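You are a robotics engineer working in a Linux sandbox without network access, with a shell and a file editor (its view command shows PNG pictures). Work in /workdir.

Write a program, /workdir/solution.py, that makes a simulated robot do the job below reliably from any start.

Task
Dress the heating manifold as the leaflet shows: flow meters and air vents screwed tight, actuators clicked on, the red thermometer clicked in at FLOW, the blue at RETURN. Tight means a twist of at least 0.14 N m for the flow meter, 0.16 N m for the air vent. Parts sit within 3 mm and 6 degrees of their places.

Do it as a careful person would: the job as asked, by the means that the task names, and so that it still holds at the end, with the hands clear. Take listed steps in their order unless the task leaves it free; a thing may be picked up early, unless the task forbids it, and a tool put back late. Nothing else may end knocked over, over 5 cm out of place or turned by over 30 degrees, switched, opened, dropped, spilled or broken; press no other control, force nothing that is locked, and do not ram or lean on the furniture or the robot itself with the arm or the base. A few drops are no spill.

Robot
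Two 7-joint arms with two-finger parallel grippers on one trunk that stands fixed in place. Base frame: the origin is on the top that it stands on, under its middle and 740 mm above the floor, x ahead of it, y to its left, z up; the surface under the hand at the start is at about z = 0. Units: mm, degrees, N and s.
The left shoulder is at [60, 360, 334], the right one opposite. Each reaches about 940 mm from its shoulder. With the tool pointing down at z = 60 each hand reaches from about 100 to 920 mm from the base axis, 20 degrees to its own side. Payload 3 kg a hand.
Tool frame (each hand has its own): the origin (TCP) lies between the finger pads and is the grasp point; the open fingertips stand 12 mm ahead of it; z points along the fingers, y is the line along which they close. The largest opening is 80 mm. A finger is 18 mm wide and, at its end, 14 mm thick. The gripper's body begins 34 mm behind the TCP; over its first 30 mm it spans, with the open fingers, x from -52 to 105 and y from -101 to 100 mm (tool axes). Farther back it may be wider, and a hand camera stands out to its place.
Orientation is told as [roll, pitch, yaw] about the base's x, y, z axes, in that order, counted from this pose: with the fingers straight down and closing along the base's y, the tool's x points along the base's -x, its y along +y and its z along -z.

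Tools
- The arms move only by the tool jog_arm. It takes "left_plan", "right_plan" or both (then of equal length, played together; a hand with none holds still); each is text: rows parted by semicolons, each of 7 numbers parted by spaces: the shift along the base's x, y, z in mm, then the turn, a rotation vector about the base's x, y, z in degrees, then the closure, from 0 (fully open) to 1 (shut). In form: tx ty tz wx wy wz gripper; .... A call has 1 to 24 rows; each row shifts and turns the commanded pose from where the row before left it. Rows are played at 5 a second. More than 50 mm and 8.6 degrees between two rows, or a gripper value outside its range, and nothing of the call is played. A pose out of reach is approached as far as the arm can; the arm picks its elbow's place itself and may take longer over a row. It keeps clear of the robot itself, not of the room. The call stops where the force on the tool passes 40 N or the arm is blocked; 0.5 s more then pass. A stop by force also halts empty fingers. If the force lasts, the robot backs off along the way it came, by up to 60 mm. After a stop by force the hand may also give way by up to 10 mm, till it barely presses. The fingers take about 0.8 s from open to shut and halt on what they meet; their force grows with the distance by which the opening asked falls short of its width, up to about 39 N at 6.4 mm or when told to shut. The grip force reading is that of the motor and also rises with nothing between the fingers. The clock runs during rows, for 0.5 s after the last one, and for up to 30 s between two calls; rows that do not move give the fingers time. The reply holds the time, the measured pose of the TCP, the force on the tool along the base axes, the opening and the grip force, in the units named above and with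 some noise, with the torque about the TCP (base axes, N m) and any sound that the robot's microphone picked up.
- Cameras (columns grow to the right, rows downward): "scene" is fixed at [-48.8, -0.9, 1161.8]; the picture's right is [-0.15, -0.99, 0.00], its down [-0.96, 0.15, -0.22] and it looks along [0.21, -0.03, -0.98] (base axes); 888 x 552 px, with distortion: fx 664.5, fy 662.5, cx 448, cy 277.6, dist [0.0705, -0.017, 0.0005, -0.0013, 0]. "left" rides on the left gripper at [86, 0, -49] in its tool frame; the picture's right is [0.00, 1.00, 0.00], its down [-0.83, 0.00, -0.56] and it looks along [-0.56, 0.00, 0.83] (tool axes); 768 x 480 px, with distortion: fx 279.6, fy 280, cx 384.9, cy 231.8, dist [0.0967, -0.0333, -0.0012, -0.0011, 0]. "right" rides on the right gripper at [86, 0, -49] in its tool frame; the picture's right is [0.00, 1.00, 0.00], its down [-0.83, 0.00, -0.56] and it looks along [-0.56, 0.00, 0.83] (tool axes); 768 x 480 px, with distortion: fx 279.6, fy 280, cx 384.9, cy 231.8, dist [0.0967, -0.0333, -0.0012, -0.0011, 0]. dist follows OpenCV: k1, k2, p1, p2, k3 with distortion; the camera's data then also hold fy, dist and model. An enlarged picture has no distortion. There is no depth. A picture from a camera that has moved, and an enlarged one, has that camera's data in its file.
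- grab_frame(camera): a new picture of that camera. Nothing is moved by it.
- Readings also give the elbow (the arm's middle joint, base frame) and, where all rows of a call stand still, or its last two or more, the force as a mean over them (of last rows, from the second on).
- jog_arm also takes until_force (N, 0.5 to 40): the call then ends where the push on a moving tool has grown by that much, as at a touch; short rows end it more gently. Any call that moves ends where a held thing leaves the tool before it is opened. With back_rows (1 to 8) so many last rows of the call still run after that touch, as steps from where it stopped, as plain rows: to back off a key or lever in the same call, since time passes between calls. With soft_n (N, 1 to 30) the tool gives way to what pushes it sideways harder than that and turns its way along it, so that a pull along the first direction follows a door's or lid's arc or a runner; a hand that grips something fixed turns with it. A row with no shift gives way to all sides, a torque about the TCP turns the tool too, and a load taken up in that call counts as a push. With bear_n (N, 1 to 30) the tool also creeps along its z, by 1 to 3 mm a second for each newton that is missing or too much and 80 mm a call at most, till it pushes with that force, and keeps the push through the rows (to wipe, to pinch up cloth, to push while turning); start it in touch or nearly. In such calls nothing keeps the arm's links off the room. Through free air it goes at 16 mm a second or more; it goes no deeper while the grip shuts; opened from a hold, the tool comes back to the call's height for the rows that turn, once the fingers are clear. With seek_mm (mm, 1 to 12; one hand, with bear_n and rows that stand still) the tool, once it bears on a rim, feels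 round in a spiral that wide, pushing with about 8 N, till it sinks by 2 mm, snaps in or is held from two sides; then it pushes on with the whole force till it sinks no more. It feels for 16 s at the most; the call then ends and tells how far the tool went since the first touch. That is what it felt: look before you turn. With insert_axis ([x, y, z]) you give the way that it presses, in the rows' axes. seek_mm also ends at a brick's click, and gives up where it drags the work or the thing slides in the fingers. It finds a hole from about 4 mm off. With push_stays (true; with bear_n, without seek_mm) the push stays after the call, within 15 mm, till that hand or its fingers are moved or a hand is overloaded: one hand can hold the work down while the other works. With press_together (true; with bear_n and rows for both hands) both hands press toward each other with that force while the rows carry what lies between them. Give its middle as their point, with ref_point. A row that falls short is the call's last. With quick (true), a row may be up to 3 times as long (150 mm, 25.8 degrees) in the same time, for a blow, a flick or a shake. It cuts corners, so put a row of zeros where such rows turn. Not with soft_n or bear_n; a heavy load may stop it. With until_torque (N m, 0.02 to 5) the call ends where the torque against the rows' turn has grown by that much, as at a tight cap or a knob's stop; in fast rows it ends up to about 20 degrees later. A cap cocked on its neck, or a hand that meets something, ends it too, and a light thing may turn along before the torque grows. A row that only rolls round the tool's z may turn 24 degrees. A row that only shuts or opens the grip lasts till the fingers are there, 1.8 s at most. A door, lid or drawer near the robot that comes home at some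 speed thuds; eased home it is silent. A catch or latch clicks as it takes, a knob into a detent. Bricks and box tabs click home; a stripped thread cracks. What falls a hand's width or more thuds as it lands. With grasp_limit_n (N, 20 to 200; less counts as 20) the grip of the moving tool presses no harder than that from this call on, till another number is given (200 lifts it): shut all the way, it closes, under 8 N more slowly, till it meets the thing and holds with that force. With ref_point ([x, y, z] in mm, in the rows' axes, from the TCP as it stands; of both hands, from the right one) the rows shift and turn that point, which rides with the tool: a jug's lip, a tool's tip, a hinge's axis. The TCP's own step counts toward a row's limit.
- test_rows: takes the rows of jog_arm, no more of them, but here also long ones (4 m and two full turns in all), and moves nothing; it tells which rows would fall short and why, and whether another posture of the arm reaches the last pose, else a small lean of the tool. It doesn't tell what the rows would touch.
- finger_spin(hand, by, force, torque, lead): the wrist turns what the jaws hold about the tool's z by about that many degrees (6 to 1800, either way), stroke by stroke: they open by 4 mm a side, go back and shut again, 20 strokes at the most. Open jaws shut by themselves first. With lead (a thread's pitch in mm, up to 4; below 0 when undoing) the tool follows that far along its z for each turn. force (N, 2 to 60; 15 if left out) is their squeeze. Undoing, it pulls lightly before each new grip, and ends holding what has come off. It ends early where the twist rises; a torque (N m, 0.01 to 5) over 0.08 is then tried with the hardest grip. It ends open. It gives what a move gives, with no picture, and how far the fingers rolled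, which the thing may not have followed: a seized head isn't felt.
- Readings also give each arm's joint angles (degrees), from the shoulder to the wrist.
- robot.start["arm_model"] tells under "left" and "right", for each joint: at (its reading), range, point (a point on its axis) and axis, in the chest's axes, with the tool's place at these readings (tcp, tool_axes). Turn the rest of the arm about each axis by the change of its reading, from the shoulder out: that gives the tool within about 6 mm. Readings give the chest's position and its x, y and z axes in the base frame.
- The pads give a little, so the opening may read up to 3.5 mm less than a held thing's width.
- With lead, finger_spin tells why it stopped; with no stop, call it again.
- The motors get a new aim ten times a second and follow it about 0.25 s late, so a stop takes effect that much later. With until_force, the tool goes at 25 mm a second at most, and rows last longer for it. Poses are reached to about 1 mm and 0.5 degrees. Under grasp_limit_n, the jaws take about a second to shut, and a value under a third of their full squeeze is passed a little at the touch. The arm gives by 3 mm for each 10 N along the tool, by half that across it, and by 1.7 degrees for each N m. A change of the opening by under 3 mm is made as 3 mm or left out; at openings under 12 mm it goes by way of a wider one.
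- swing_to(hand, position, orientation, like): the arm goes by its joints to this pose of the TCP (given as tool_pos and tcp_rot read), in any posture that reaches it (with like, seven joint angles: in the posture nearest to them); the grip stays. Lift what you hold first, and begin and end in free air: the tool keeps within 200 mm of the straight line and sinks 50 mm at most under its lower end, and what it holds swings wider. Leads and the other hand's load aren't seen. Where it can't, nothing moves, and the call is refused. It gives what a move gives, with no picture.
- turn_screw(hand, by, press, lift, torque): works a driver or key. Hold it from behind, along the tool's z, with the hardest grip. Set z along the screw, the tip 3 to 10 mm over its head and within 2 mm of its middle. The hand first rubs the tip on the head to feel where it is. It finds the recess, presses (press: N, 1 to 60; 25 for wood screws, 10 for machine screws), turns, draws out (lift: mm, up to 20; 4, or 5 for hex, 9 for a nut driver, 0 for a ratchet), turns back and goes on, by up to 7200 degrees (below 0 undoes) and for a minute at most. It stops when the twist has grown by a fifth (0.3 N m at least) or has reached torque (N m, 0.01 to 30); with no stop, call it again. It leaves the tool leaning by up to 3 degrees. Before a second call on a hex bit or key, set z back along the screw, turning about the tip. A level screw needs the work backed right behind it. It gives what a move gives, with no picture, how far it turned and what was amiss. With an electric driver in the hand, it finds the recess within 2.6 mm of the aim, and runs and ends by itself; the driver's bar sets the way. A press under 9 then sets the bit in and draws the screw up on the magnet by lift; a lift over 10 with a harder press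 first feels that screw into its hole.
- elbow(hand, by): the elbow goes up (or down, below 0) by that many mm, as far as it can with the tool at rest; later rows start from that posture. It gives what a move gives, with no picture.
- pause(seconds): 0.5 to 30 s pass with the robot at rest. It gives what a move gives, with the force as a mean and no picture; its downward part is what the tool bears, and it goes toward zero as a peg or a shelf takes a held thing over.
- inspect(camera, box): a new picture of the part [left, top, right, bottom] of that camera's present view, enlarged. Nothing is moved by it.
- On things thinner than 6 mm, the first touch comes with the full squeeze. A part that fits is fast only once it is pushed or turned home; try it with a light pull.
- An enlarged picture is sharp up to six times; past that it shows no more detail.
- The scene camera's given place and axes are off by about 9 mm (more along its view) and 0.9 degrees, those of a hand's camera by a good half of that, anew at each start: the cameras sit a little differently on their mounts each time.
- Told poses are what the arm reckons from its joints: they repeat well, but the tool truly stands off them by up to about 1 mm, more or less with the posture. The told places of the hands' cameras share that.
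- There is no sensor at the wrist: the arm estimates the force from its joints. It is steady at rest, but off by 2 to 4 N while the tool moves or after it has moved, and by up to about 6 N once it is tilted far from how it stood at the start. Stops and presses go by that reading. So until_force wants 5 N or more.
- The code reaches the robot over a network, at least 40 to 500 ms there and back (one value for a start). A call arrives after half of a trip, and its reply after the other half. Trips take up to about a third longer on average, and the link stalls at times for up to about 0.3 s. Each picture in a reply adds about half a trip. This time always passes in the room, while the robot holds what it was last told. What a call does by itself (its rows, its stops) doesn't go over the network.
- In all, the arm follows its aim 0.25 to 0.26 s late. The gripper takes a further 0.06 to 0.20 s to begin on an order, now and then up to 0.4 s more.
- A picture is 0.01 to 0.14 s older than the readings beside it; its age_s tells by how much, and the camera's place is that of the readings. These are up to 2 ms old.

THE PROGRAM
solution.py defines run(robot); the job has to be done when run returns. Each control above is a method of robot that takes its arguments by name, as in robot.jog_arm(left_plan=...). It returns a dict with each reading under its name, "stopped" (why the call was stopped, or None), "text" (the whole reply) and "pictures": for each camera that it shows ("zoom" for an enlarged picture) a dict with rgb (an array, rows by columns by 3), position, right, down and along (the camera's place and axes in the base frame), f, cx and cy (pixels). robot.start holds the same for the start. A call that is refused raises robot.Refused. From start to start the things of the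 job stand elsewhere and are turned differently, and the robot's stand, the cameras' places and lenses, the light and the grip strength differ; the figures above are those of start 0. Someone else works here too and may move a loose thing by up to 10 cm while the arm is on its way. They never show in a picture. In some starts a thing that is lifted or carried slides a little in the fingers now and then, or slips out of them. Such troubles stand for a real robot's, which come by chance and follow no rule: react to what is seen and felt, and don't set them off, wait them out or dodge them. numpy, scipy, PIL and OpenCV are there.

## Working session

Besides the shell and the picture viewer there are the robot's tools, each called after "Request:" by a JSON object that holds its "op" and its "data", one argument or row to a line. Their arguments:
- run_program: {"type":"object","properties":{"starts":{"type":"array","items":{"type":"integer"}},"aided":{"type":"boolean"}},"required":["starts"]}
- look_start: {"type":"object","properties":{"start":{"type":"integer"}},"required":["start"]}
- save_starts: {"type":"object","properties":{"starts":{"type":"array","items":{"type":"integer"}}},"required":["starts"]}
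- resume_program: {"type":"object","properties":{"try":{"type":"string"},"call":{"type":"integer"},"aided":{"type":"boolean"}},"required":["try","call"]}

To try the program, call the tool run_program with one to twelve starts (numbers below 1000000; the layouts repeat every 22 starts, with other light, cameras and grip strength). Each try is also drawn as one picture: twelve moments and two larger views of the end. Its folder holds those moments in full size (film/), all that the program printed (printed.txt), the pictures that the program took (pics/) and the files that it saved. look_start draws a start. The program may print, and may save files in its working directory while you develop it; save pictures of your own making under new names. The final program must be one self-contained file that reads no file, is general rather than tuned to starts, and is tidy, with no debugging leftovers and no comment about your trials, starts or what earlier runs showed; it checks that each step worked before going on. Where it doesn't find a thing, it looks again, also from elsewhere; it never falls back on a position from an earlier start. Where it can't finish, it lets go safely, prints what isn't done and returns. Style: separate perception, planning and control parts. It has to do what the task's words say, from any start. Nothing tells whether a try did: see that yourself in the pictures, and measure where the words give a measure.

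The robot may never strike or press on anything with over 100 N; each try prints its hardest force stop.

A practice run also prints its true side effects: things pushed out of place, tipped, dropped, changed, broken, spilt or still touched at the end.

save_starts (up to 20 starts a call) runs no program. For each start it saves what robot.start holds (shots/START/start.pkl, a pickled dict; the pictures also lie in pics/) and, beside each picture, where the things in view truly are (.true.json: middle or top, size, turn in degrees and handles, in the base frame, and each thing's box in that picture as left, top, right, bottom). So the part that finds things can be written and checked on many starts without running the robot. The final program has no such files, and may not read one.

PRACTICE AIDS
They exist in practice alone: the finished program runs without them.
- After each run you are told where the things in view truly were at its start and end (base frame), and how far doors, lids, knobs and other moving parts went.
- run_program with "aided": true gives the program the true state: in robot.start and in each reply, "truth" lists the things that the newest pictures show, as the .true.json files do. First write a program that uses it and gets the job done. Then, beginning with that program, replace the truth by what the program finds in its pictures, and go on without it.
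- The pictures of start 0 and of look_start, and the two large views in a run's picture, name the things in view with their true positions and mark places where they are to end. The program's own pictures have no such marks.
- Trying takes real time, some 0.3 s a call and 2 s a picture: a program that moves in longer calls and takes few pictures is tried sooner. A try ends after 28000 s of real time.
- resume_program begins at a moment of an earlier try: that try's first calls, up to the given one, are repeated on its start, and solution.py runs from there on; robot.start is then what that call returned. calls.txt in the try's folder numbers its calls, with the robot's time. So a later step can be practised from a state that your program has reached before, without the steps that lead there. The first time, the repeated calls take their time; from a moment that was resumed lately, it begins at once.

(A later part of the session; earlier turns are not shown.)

```bash
cd /workdir && wc -l src/*.py && cat src/00_head.py src/10_shapes.py
```

```text
   177 src/00_head.py
   224 src/10_shapes.py
   247 src/20_view.py
   175 src/30_find.py
    77 src/40_chain.py
   220 src/45_world.py
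   458 src/50_plan.py
   181 src/60_arm.py
   147 src/70_crew.py
   257 src/75_handling.py
    82 src/80_job.py
  2245 total
"""Dresses a floor heating manifold with two arms, in the order of its leaflet.

Sections: geometry, what the things look like, perception, planning, control, the job.
Lengths are in mm and angles in degrees, in the robot's base frame unless a name says otherwise.
"""
import copy
import itertools
import re
from dataclasses import dataclass, replace
from functools import cache, cached_property

import cv2
import numpy as np
from scipy.optimize import least_squares
from scipy.spatial.transform import Rotation

# ======================================================================================
# Geometry
# ======================================================================================

EX, EY, UP = np.eye(3)
HANDS = ("left", "right")
TOOL_DOWN = np.diag([-1.0, 1.0, -1.0])


def unit(v):
    v = np.asarray(v, float)
    return v / np.maximum(np.linalg.norm(v, axis=-1, keepdims=True), 1e-12)


def turn(vector):
    """Rotation matrix of a rotation vector."""
    return cv2.Rodrigues(np.radians(np.asarray(vector, float)))[0]


def turns(axis, angles):
    """Rotation matrices about one axis, one for each angle."""
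    cross, angles = np.cross(np.eye(3), axis), np.radians(angles)[:, None, None]
    return np.eye(3) + np.sin(angles) * cross + (1 - np.cos(angles)) * (cross @ cross)


def angle_about(axis, a, b):
    """The angle by which a has to turn about an axis to face the way of b."""
    return np.degrees(np.arctan2(np.cross(a, b) @ axis, np.sum(a * b, -1) - (a @ axis) * (b @ axis)))


def turn_vector(matrix):
    return np.degrees(Rotation.from_matrix(matrix).as_rotvec())


def angle_between(a, b):
    return float(np.degrees(np.arccos(np.clip(unit(a) @ unit(b), -1, 1))))


def turn_onto(a, b):
    """The shortest rotation that takes direction a to direction b."""
    return turn(unit(np.cross(a, b)) * angle_between(a, b))


def direction(heading, tilt=90.0):
    """Unit vector that leans by tilt from the vertical toward heading."""
    h, t = np.radians([heading, tilt])
    return np.array([np.sin(t) * np.cos(h), np.sin(t) * np.sin(h), np.cos(t)])


def heading_of(v):
    return float(np.degrees(np.arctan2(v[1], v[0])))


def ramp(x, low, high):
    """0 at low, 1 at high and linear between them."""
    return np.clip((x - low) / (high - low), 0, 1)


def grid(*axes):
    """All combinations of the given values, one to a row."""
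    return np.stack(np.meshgrid(*axes, indexing="ij"), -1).reshape(-1, len(axes)).astype(float)


def span(half, step):
    return np.linspace(-half, half, 2 * int(np.ceil(half / step)) + 1)


class Pose:
    """A rigid placement. The z axis of a part runs from its foot to its top."""

    def __init__(self, p, R=np.eye(3)):
        self.p, self.R = np.array(p, float), np.array(R, float)

    @classmethod
    def along(cls, p, axis):
        side = unit(np.cross(EY if abs(axis[1]) < 0.9 else EX, axis))
        return cls(p, np.column_stack([side, np.cross(axis, side), axis]))

    @property
    def axis(self):
        return self.R[:, 2]

    def at(self, height):
        return self.p + height * self.axis

    def __call__(self, points):
        return np.asarray(points, float) @ self.R.T + self.p

    def local(self, points):
        return (np.asarray(points, float) - self.p) @ self.R

    def __mul__(self, other):
        return Pose(self(other.p), self.R @ other.R)

    def inverse(self):
        return Pose(-self.p @ self.R, self.R.T)

    def shifted(self, by):
        return Pose(self.p + by, self.R)

    def turned(self, R, about):
        return Pose(about + R @ (self.p - about), R @ self.R)

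    def offset_to(self, other):
        """The shift and the rotation vector that lead to another pose."""
        return np.r_[other.p - self.p, turn_vector(other.R @ self.R.T)]

    def is_near(self, other, distance, angle):
        return np.linalg.norm(other.p - self.p) < distance and np.linalg.norm(self.offset_to(other)[3:]) < angle


class Solid:
    """A box, or a cylinder round its z axis, given by its middle and its half sizes."""

    def __init__(self, pose, half, cylinder=False):
        self.pose, self.half, self.cylinder = pose, np.array(half, float), cylinder

    @classmethod
    def box(cls, x, y, z):
        low, high = np.transpose([x, y, z])
        return cls(Pose((low + high) / 2), (high - low) / 2)

    @classmethod
    def rod(cls, a, b, radius):
        a, b = np.array(a, float), np.array(b, float)
        return cls(Pose.along((a + b) / 2, unit(b - a)), [radius, radius, np.linalg.norm(b - a) / 2], True)

    def moved(self, pose):
        return Solid(pose * self.pose, self.half, self.cylinder)

    def distance(self, points):
        """How far each point lies outside; negative inside."""
        x, y, z = np.abs(self.pose.local(points)).T
        if self.cylinder:
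            over = np.array([np.hypot(x, y) - self.half[0], z - self.half[2]])
        else:
            over = np.array([x, y, z]) - self.half[:, None]
        return np.sqrt(np.sum(np.maximum(over, 0) ** 2, 0)) + np.minimum(over.max(0), 0)

    def surface(self, spacing):
        points = grid(*(span(half, spacing) for half in self.half))
        scale = np.abs(points) / self.half
        if self.cylinder:
            points[:, :2] = unit(points[:, :2]) * self.half[0] * scale[:, :2].max(1, keepdims=True)
        return self.pose(points[scale.max(1) > 0.999])

    def first_hit(self, origin, rays):
        """How far along each ray the solid begins; infinite where the ray misses it."""
        start, rays = self.pose.local(origin), rays @ self.pose.R + 1e-9
        ends = (np.array([-self.half, self.half])[:, None] - start) / rays
        enter, leave = ends.min(0), ends.max(0)
        if self.cylinder:
            flat = np.sum(rays[:, :2] ** 2, 1)
            middle = -(rays[:, :2] @ start[:2]) / flat
            chord = middle ** 2 + (self.half[0] ** 2 - start[:2] @ start[:2]) / flat
            chord = np.sign(chord) * np.sqrt(np.abs(chord))
            enter[:, :2], leave[:, :2] = (middle - chord)[:, None], (middle + chord)[:, None]
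        enter, leave = enter.max(1), leave.min(1)
        return np.where((enter < leave) & (leave > 0), enter, np.inf)


# ======================================================================================
# What the things look like
# ======================================================================================

BRASS, RED, BLUE, PALE, PLAIN = range(5)


class Lathe:
    """A solid of revolution. Its outline lists (radius, height, colour of the face that follows),
    from the underside outward, up the wall and inward across the top."""

    CELL = 0.2

    def __init__(self, outline):
        self.rh = np.array([corner[:2] for corner in outline], float)
        self.colours = np.array([corner[2] for corner in outline])
        self.radius, self.height = self.rh.max(0)
        self.core = np.zeros((int(self.height / self.CELL) + 8, int(self.radius / self.CELL) + 8), np.uint8)
        cv2.fillPoly(self.core, [np.int32(np.round(self.rh / self.CELL + [0, 3]))], 1)
        self.core = cv2.erode(self.core, np.ones((3, 3), np.uint8))
        self.step = np.roll(self.rh, -1, 0) - self.rh
        self.length = np.linalg.norm(self.step, axis=1)
        self.normal = unit(self.step[:, ::-1] * [1, -1])

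    def _in_sight(self, points, eye):
        """Which points the solid itself does not hide; all in its own frame."""
        reach = np.arange(0.8, np.hypot(self.height, 2 * self.radius), 1.3)
        probe = points[:, None] + unit(eye - points)[:, None] * reach[:, None]
        col = np.clip(np.hypot(probe[..., 0], probe[..., 1]) / self.CELL + 0.5, 0, self.core.shape[1] - 1)
        row = np.clip(probe[..., 2] / self.CELL + 3.5, 0, self.core.shape[0] - 1)
        return ~self.core[row.astype(int), col.astype(int)].any(1)

    @staticmethod
    def _points(r, h, phi):
        return np.stack(np.broadcast_arrays(r * np.cos(phi), r * np.sin(phi), h), -1).reshape(-1, 3)

    def edges(self, pose, eye, spacing):
        """Points and tangents of the rims and the silhouette that are seen from eye."""
        eye = pose.local(eye)
        toward, away = np.arctan2(eye[1], eye[0]), max(np.hypot(*eye[:2]), 1e-6)
        points, tangents = [], []
        for (r, h), (dr, dh), (nr, nh), length in zip(self.rh, self.step, self.normal, self.length):
            if r > 0:
                count = max(8, int(2 * np.pi * r / spacing))
                phi = toward + 2 * np.pi * np.arange(count) / count
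                points.append(self._points(r, h, phi))
                tangents.append(self._points(1.0, 0.0, phi + np.pi / 2))
            grazing = (nr * r - nh * (eye[2] - h)) / (nr * away) if nr > 0.1 else 2
            if abs(grazing) < 1 and r + dr > 0:
                count = max(1, int(length / spacing))
                t = (np.arange(count) + 0.5) / count
                for phi in toward + np.arccos(grazing) * np.array([1, -1]):
                    points.append(self._points(r + t * dr, h + t * dh, phi))
                    tangents.append(self._points(np.full(count, dr / length), dh / length, phi))
        points, tangents = np.vstack(points), np.vstack(tangents)
        seen = self._in_sight(points, eye)
        return pose(points[seen]), tangents[seen] @ pose.R.T

    def skin(self, pose, eye, spacing):
        """Points on the coloured faces that are seen from eye, their colours and their apparent areas."""
        eye = pose.local(eye)
        points, colours, areas = [], [], []
        for (r, h), (dr, dh), (nr, nh), length, colour in zip(self.rh, self.step, self.normal, self.length,
                                                              self.colours):
            if colour == PLAIN or r + dr / 2 <= 0:
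                continue
            rows, count = max(1, int(length / spacing)), max(8, int(2 * np.pi * (r + dr / 2) / spacing))
            t, phi = grid((np.arange(rows) + 0.5) / rows, 2 * np.pi * np.arange(count) / count).T
            face = self._points(r + t * dr, h + t * dh, phi)
            facing = np.sum(self._points(nr, nh, phi) * unit(eye - face), 1)
            front = facing > 0.25
            points.append(face[front])
            colours.append(np.full(front.sum(), colour))
            areas.append((facing * length / rows * 2 * np.pi * (r + t * dr) / count)[front])
        points = np.vstack(points)
        seen = self._in_sight(points, eye)
        return pose(points[seen]), np.concatenate(colours)[seen], np.concatenate(areas)[seen]


class Kind(Lathe):
    """One sort of part. Besides standing on its foot it may rest with its axis at the given tilts, the likeliest first.
    It is searched for by its mark: a colour and the height at which there is most of it."""

    def __init__(self, name, count, outline, hull, mark, tilts):
        super().__init__(outline)
        self.name, self.count, self.mark, self.tilts = name, count, mark, tilts
        self.solids = [Solid.rod(low * UP, high * UP, radius) for radius, low, high in hull]

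    def resting(self, place, heading=0.0, tilt=0.0):
        """The pose with the middle of the part over a place, and its lowest point at the level of that place."""
        axis = direction(heading, tilt)
        foot = np.array(place, float) - axis * self.height / 2
        foot[2] = place[2] + np.max(self.rh @ [np.hypot(*axis[:2]), -axis[2]])
        return Pose.along(foot, axis)

    def settled(self, tilt):
        """The tilt at which the part comes to rest when it is let go at a tilt."""
        return min((0.0, *self.tilts), key=lambda rest: abs(rest - tilt))

    def middle(self, pose):
        return pose.at(self.height / 2)


def thermometer(name, colour):
    return Kind(name, 1, [(0, 0, PLAIN), (4, 0, PLAIN), (4, 18, colour), (20, 18, colour), (20, 30.5, colour),
                          (18.5, 32, colour), (16.5, 32, PALE), (0, 32, PLAIN)],
                hull=[(4, 0, 18), (20, 18, 32)], mark=(colour, 28), tilts=(48.4, 90.0, 180.0))


METER = Kind("flow meter", 4, [(0, 12, PLAIN), (8.5, 12, PLAIN), (8.5, 0, BRASS), (12, 0, BRASS), (12, 20, BRASS),
                               (10, 22, BRASS), (8, 22, PALE), (8, 34.7, PLAIN), (8, 38, PALE), (8, 54, PALE),
                               (6, 56, PALE), (0, 56, PLAIN)],
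             hull=[(12, 0, 22), (8, 22, 56)], mark=(BRASS, 11), tilts=(96.7,))
VENT = Kind("air vent", 2, [(0, 12, PLAIN), (9, 12, PLAIN), (9, 0, BRASS), (13.5, 0, BRASS), (13.5, 14, BRASS),
                            (16, 16.3, BRASS), (16, 42, BRASS), (13, 46, BRASS), (5, 46, PLAIN), (5, 54, PLAIN),
                            (0, 54, PLAIN)],
            hull=[(16, 0, 46), (5, 46, 54)], mark=(BRASS, 24), tilts=(90.0,))
COLLAR = Kind("locking collar", 4, [(12.6, 0, PLAIN), (17, 0, RED), (17, 16, RED), (13.8, 16, RED), (12.6, 14.8, RED)],
              hull=[(17, 0, 16)], mark=(RED, 12), tilts=(90.0,))
RING = Kind("adapter ring", 4, [(12.4, 0, PLAIN), (16.5, 0, PALE), (16.5, 11, PALE), (13.4, 11, PALE),
                                (12.4, 10, PALE)],
            hull=[(16.5, 0, 11)], mark=(PALE, 8), tilts=(90.0,))
ACTUATOR = Kind("actuator", 4, [(0, 19, PLAIN), (17, 19, PLAIN), (17, 1.5, PLAIN), (18.5, 0, PALE), (20.5, 0, PALE),
                                (20.5, 46, PALE), (18, 50, PALE), (10.3, 50, BLUE), (10.3, 53, BLUE), (0, 53, PLAIN)],
                hull=[(20.5, 0, 50), (10, 50, 53)], mark=(PALE, 25), tilts=(90.0, 180.0))
DIALS = RED_DIAL, BLUE_DIAL = thermometer("red thermometer", RED), thermometer("blue thermometer", BLUE)
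KINDS = (METER, VENT, COLLAR, RED_DIAL, BLUE_DIAL, RING, ACTUATOR)


def stud(radius, height, chamfer):
    return Lathe([(0, 0, PLAIN), (radius, 0, BRASS), (radius, height - chamfer, BRASS),
                  (radius - chamfer, height, BRASS), (0, height, PLAIN)])


class Manifold:
    """The manifold and what stands with it, in a frame on the table under the first RETURN valve."""

    BAR, FLOW, RETURN = 66.5, 90.0, 0.0
    BOARD, RACK = Solid.box((-41, 131), (-255, 110), (-50, 10)), Solid.box((164, 194), (-42, 62), (-50, 24))
    CIRCUITS, VENT_END, WELL_END = (0.0, -50.0, -100.0, -150.0), -215.0, 69.0
    METER_STUD, VENT_STUD, VALVE = stud(7.75, 10.4, 1), stud(8.5, 10.4, 1), stud(12, 12.5, 1.5)
    WELL = Lathe([(4.4, 0, PLAIN), (9, 0, BRASS), (9, 19.6, BRASS), (5.85, 19.6, PLAIN), (4.4, 18.2, PLAIN)])
    MIDDLE = np.array([45.0, -70.0, BAR])

    def __init__(self, pose):
        self.pose = pose

    def on_bar(self, bar, y, height=0.0):
        return self.pose * Pose([bar, y, self.BAR + height])

    @property
    def fittings(self):
        """The turned brass fittings on the bars, each with its pose."""
        rows = [(self.METER_STUD, self.FLOW, y) for y in self.CIRCUITS]
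        rows += [(self.VALVE, self.RETURN, y) for y in self.CIRCUITS]
        for bar in (self.FLOW, self.RETURN):
            rows += [(self.VENT_STUD, bar, self.VENT_END), (self.WELL, bar, self.WELL_END)]
        return [(shape, self.on_bar(bar, y)) for shape, bar, y in rows]

    @cached_property
    def bars(self):
        """The bars and their ball valves, with the room under them."""
        return [solid.moved(self.pose) for bar in (self.FLOW, self.RETURN)
                for solid in (Solid.box((bar - 16, bar + 16), (-233, 101), (10, self.BAR)),
                              Solid.box((bar - 19, bar + 19), (40, 101), (10, self.BAR - 2)))]

    @cached_property
    def solids(self):
        """Bars, board, the thermometers' rack and the two walls of the corner."""
        walls = [Solid.box((435, 900), (-900, 1500), (-50, 2000)), Solid.box((-900, 900), (-1200, -660), (-50, 2000))]
        return self.bars + [solid.moved(self.pose) for solid in (self.BOARD, self.RACK, *walls)]

    def ground(self, point):
        """The place under a point where a part would rest: on the board, in a hole of the rack or on the table."""
        local = self.pose.local([[*point[:2], 0]])
        level = 10.0 if self.BOARD.distance(local)[0] < 0 else 6.0 if self.RACK.distance(local)[0] < 0 else 0.0
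        return np.array([*point[:2], level])

    def on_table(self, points):
        """Which points lie over the table between the robot's stand and the walls."""
        x, y, _ = np.moveaxis(self.pose.local(points), -1, 0)
        return (points[..., 0] > -20) & (x < 425) & (y > -655) & (y < 640)


class Leaflet:
    """The sloping sheet, in a frame at the middle of its foot with z up the slope."""

    width, height = 430.0, 308.0
    USUAL = Pose([234, -44, 0], turn(30 * EY))

    @classmethod
    def solid(cls, pose, wider=0.0):
        half = cls.width / 2 + wider
        return Solid.box((0, 150), (-half, half), (-90, cls.height + 4)).moved(pose)

    @classmethod
    def edges(cls, pose, eye, spacing):
        foot, side = span(cls.width / 2, 4 * spacing), np.arange(0, cls.height / 2, 4 * spacing)
        points = np.vstack([grid([0], foot, [0]), grid([0], [-cls.width / 2, cls.width / 2], side)])
        return pose(points), np.repeat([EY, UP], [len(foot), 2 * len(side)], 0) @ pose.R.T


# The gripper in its tool frame, and the robot's own stand in the base frame.
HAND_CAMERA = Pose([86, 0, -49], np.column_stack([EY, unit([-0.827, 0, -0.562]), unit([-0.562, 0, 0.827])]))
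HAND = [Solid.box((-21, 21), (-101, 101), (-108, -34)), Solid.box((-52, -21), (-23, 23), (-82, -45)),
        Solid.box((-13, 13), (-13, 13), (-25, 2)).moved(HAND_CAMERA),
        Solid.box((21, 87), (-13, 13), (-108, -64)), Solid.rod([0, 0, -108], [0, 0, -210], 50)]
STAND = [Solid.rod([0, 0, -50], [0, 0, 60], 48), Solid.box((-60, 65), (-24, 24), (60, 130)),
         Solid.rod([0, 0, 130], [0, 0, 1300], 30),
         *(solid.moved(Pose([60, y, 0])) for y in (360, -360)
           for solid in (Solid.box((-155, 28), (-95, 95), (-50, 20)), Solid.box((-155, 0), (-75, 75), (0, 130)),
                         Solid.rod(-50 * UP, 70 * UP, 74), Solid.rod(70 * UP, 400 * UP, 64)))]
# The room round the arms' bases into which the robot does not let a hand go.
KEEP_OUT = [Solid.rod([60, y, -50], [60, y, top], radius) for y in (360, -360) for top, radius in ((95, 101), (440, 95))]


def fingers(opening):
    half = opening / 2
    return [Solid.box((-x, x), sorted((side * half, side * (half + thick))), z)
            for side in (1, -1)
            for x, thick, z in ((9, 15, (-6, 12)), (10, 18, (-14, -6)), (10, 22, (-23, -14)), (11, 27, (-34, -23)))]
```

```bash
cd /workdir && cat src/40_chain.py src/45_world.py
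```

```text
# ======================================================================================
# Planning
# ======================================================================================


class Chain:
    """Kinematics of one arm. The first three axes meet in the shoulder, the fifth and sixth in the wrist."""

    MARGIN = 4.0
    EASE = np.array([20, 20, 20, 8, 20, 15, 20])

    def __init__(self, model, chest):
        self.zero = np.array(model["at"], float)
        self.low, self.high = np.array(model["range"], float).T + [[self.MARGIN], [-self.MARGIN]]
        self.points = chest(model["point"])
        self.axes = unit(np.array(model["axis"]) @ chest.R.T)
        self.tool = chest * Pose(model["tcp"], Rotation.from_matrix(np.transpose(model["tool_axes"])).as_matrix())
        self.shoulder = self.points[0]
        self.neutral = np.array([10.0, -25.0, 0.0, 135.0, 0.0, 80.0, 0.0])

    def forward(self, q):
        """The tool's pose and each joint's point."""
        R, shift, points = np.eye(3), np.zeros(3), np.empty((7, 3))
        for i, change in enumerate(q - self.zero):
            points[i] = R @ self.points[i] + shift
            R = R @ turn(self.axes[i] * change)
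            shift = points[i] - R @ self.points[i]
        return Pose(shift, R) * self.tool, points

    def _pair(self, i, a, b, branch):
        """Turns of joints i and i + 1 that together take a to b."""
        u, v = self.axes[i], self.axes[i + 1]
        rest = np.sum(a * a, -1) - (b @ u) ** 2 - (a @ v) ** 2
        between = np.outer(b @ u, u) + np.outer(a @ v, v) + np.outer(branch * np.sqrt(rest), np.cross(u, v))
        return angle_about(u, between, b), angle_about(v, a, between)

    def _postures(self, target, rolls):
        """All postures that reach a pose of the tool with the last joint at one of the given angles."""
        shoulder, elbow, wrist, flange = self.points[[0, 3, 4, 6]]
        roll, hand_branch, arm_branch = grid(rolls, [1, -1], [1, -1]).T
        change = np.zeros((7, len(roll)))
        change[6] = roll - self.zero[6]
        motion = target * self.tool.inverse()
        R = motion.R @ turns(self.axes[6], -change[6])
        upper, lower, reach = shoulder - elbow, wrist - elbow, shoulder - motion(flange) - R @ (wrist - flange)
        with np.errstate(invalid="ignore"):
            cosine = (upper @ upper + lower @ lower - np.sum(reach * reach, 1)) / 2
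            opening = np.degrees(np.arccos(cosine / np.linalg.norm(upper) / np.linalg.norm(lower)))
            change[3] = angle_about(self.axes[3], lower, upper) - opening
            unbend = turns(self.axes[3], -change[3])
            change[4:6] = self._pair(4, np.einsum("nij,ni->nj", R, reach), unbend @ upper - lower, hand_branch)
            R = R @ turns(self.axes[5], -change[5]) @ turns(self.axes[4], -change[4]) @ unbend
            change[0:2] = self._pair(0, np.tile(self.axes[2], (len(R), 1)), R @ self.axes[2], arm_branch)
            twist = turns(self.axes[1], -change[1]) @ turns(self.axes[0], -change[0]) @ R
            change[2] = angle_about(self.axes[2], self.axes[1], twist @ self.axes[1])
            middle = (self.low + self.high) / 2
            q = (self.zero + change.T - middle + 180) % 360 - 180 + middle
            return q[np.all((q >= self.low) & (q <= self.high), 1)]

    def awkwardness(self, q):
        """Grows with the elbow's swing to the side, the wrist's twist and the nearness of a joint's limit."""
        tight = ramp(np.minimum(q - self.low, self.high - q), self.EASE, 0)
        swing = np.abs(q[..., 2]) * ramp(np.abs(q[..., 1]), -1, 10)
        return swing / 60 + np.abs(q[..., 4]) / 200 + np.sum(tight ** 2, -1)

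    def solve(self, target, near=None):
        """The easiest posture for a pose of the tool, or the one nearest to a given posture; None if out of reach."""
        rolls = np.arange(self.low[6], self.high[6], 3) if near is None else near[6] + span(45, 3)
        for _ in range(2):
            found = self._postures(target, rolls)
            if not len(found):
                return None
            q = found[np.argmin(self.awkwardness(found) if near is None else np.sum((found - near) ** 2, 1))]
            rolls = q[6] + span(3, 0.125)
        return q


@dataclass(eq=False)
class Part:
    """A part lies loose, is perched on its seat without being home, or is seated."""

    kind: Kind
    pose: Pose
    seated: bool = False
    perched: bool = False

    @property
    def solids(self):
        return [solid.moved(self.pose) for solid in self.kind.solids]

    @property
    def middle(self):
        return self.kind.middle(self.pose)


HAND_POINTS = np.vstack([solid.surface(11) for solid in HAND])


@cache
def finger_points(opening):
    return np.vstack([solid.surface(7) for solid in fingers(opening)])


def hand_points(opening):
    return np.vstack([HAND_POINTS, finger_points(opening)])


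def load_points(kind, pose):
    return pose(np.vstack([solid.surface(7) for solid in kind.solids]))


class Obstacles:
    """A set of solids, and how far points keep from them."""

    FAR = 60.0

    def __init__(self, solids):
        self.solids = solids
        self.p, self.R = (np.array([getattr(solid.pose, name) for solid in solids]) for name in "pR")
        self.half = np.array([solid.half for solid in solids])

    def gap(self, points, radii=0.0, far=FAR):
        """The least distance between the solids and balls round the points, up to far."""
        low, high = points.min(0), points.max(0)
        middle = np.einsum("ij,ijk->ik", (low + high) / 2 - self.p, self.R)
        outside = np.abs(middle) - self.half - (high - low) / 2 @ np.abs(self.R)
        bounds, least = np.linalg.norm(np.maximum(outside, 0), axis=1) - np.max(radii), far
        for i in np.argsort(bounds):
            if bounds[i] >= least or least < 0:
                break
            least = min(least, np.min(self.solids[i].distance(points) - radii))
        return least


class World:
    """Everything that is known to be on the table, and where the arms are."""

    def __init__(self, chains):
        self.chains, self.joints = chains, {}
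        self.manifold, self.leaflet, self.parts = None, None, []
        self.surveyed = False
        self.barred = {side: [] for side in HANDS}

    def furniture(self):
        if self.manifold is None:
            return list(STAND)
        leaflet = [Leaflet.solid(self.leaflet)] if self.leaflet else []
        return STAND + self.manifold.solids + leaflet

    def unknown(self):
        """Room that has to stay free until it has been looked at."""
        if self.surveyed:
            return []
        low = Solid.box((-200, 900), (-900, 900), (-50, 90))
        if self.manifold is None:
            return [low, Solid.box((590, 900), (-900, 900), (0, 280)), Solid.box((-200, 900), (-900, -520), (0, 2000))]
        return [low, Leaflet.solid((self.manifold.pose * Leaflet.USUAL).shifted(-20 * EX), wider=150)]

    def parked(self, side):
        """A folded posture high above the arm's own base, with the hand's flat side toward the wall."""
        return np.array([-5.0 if side == "left" else 5.0, -45.0, 0.0, 100.0, 0.0, 55.0, -90.0])

    def arm_solids(self, side, parked=False):
        joints = self.parked(side) if parked else self.joints[side]
        tool, points = self.chains[side].forward(joints)
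        links = [Solid.rod(a - 50 * unit(b - a), b + 50 * unit(b - a), radius)
                 for a, b, radius in ((points[0], points[3], 90), (points[3], points[4], 80))]
        pivot = 130 * direction(joints[0] + 90)
        return links + [Solid.rod(points[0] - pivot, points[0] + pivot, 65), Solid.rod(tool.at(12), tool.at(-270), 115)]

    def things(self, but=()):
        """The solids of all that stands on the table."""
        fittings = self.manifold.fittings if self.manifold else []
        return (self.furniture() + [Solid.rod(pose.p, pose.at(shape.height), shape.radius) for shape, pose in fittings]
                + [solid for part in self.parts if part not in but for solid in part.solids])

    def obstacles(self, side):
        """What one arm has to keep clear of."""
        return self.things() + self.unknown() + self.arm_solids(other(side))

    def loose(self, kind):
        return [part for part in self.parts if part.kind is kind and not part.seated]

    def missing(self):
        """The kinds of which not all parts have been found."""
        return [kind for kind in KINDS if sum(part.kind is kind for part in self.parts) < kind.count]


def other(side):
    return HANDS[1 - HANDS.index(side)]


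def arm_gap(chain, q, obstacles):
    """How far the elbow, the forearm and the wrist keep from the table and the obstacles."""
    tool, points = chain.forward(q)
    elbow, wrist = points[3], points[4]
    balls = np.vstack([np.linspace(elbow, wrist, 7), tool.at(-210), tool([40, -40, -135]), tool([40, 40, -135])])
    radii = np.array([80, 80, 75, 70, 70, 70, 65, 60, 35, 35])
    return min(obstacles.gap(balls, radii), np.min(balls[:, 2] - radii))


class Router:
    """Finds ways for one arm through free air, as postures that are joined by straight lines in joint space."""

    GAP = 15.0

    def __init__(self, world, side, body, shunned=()):
        self.chain, self.body, self.shunned = world.chains[side], body, shunned
        self.for_arm, self.for_hand = Obstacles(world.obstacles(side)), Obstacles(world.obstacles(side) + KEEP_OUT)

    def gap(self, q):
        if any(np.linalg.norm(q - posture) < 14 for posture in self.shunned):
            return -np.inf
        points = self.chain.forward(q)[0](self.body)
        return min(self.for_hand.gap(points), points[:, 2].min(), arm_gap(self.chain, q, self.for_arm))

    def _leg(self, a, b):
        """Postures along a straight leg, closer together where it passes near something; None if it is blocked."""
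        count = int(np.abs(b - a).max() / 4) + 2
        line = np.linspace(a, b, count)
        ends = [min(self.GAP, self.gap(q)) - 2 for q in (a, b)]
        stops, last, least = [], a, np.inf
        for i, q in enumerate(line[1:], 1):
            gap = self.gap(q)
            if gap < min(self.GAP, ends[0] + 2 * i, ends[1] + 2 * (count - 1 - i)):
                return None
            least = min(least, gap)
            if i == count - 1 or np.abs(q - last)[:6].max() > (60 if least >= Obstacles.FAR else 25):
                stops.append(q)
                last, least = q, np.inf
        return stops

    def _raised(self, q, height):
        """A posture like q with the tool at a height, and drawn in toward the arm's easy reach."""
        tool, shoulder = self.chain.forward(q)[0], self.chain.shoulder
        out = (tool.p - shoulder) * [1, 1, 0]
        reach = np.linalg.norm(out)
        pull = unit(out) * (np.clip(reach, 400, 480) - reach) * ramp(height, 200, 320)
        return self.chain.solve(tool.shifted(pull + max(0.0, height - tool.p[2]) * UP), q)

    def _simple_ways(self, start, goal):
        ways = [[]]
        for height in (200, 280, 380):
            first, last = self._raised(start, height), self._raised(goal, height)
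            ways += [[first], [last], [first, last]]
        ways += [[*way[:1], self.chain.neutral, *way[1:]] for way in ways[::3]]
        return [way for way in ways if all(q is not None for q in way)]

    def _explored_ways(self, start, goal):
        """Grows a tree of free legs from either end until the two meet."""
        random, trees = np.random.default_rng(0), ([[start]], [[goal]])
        for i in range(600):
            own, far = trees[i % 2], trees[1 - i % 2]
            aim = random.choice([start, goal, self.chain.neutral]) + random.normal(0, [35, 25, 20, 25, 50, 35, 50])
            path = min(own, key=lambda path: np.linalg.norm(path[-1] - aim))
            q = np.clip(path[-1] + 40 * unit(aim - path[-1]), self.chain.low, self.chain.high)
            if self.gap(q) > self.GAP and self._leg(path[-1], q):
                own.append([*path, q])
                meeting = min(far, key=lambda path: np.linalg.norm(path[-1] - q))
                if self._leg(q, meeting[-1]):
                    way = [*path[1:], q, *meeting[:0:-1]]
                    yield way[::-1] if i % 2 else way

    def route(self, start, goal):
        for way in itertools.chain(self._simple_ways(start, goal), self._explored_ways(start, goal)):
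            stops = []
            for a, b in itertools.pairwise([start, *way, goal]):
                leg = self._leg(a, b)
                if leg is None:
                    break
                stops += leg
            else:
                return stops
        return None


def camera_over(target, distance, heading, lean):
    """The tool's pose with which its camera looks at a point, leaning from straight down toward a heading."""
    R = turn(heading * UP) @ turn((angle_between(HAND_CAMERA.axis, UP) - lean) * EY) @ TOOL_DOWN
    return Pose(target - R @ HAND_CAMERA.at(distance), R)


def vantages(world, side, target, distance, heading, lean, body):
    """Postures from which a hand camera sees a point, the nearest to the wanted view first."""
    router, found = Router(world, side, body), []
    for swing, tip, back in grid([0, 30, -30, 60, -60, 90, -90], [0, 12, 25], [1, 1.25]):
        tool = camera_over(target, distance * back, heading + swing, lean + tip)
        found.append((abs(swing) / 60 + tip / 20 + (back - 1) * 3, tool))
    for _, tool in sorted(found, key=lambda entry: entry[0]):
        q = router.chain.solve(tool)
        if q is None or router.chain.awkwardness(q) > 1 or router.gap(q) < 35:
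            continue
        if min(solid.first_hit(tool(HAND_CAMERA.p), (target - tool(HAND_CAMERA.p))[None])[0]
               for solid in world.furniture()) > 0.9:
            yield q
```

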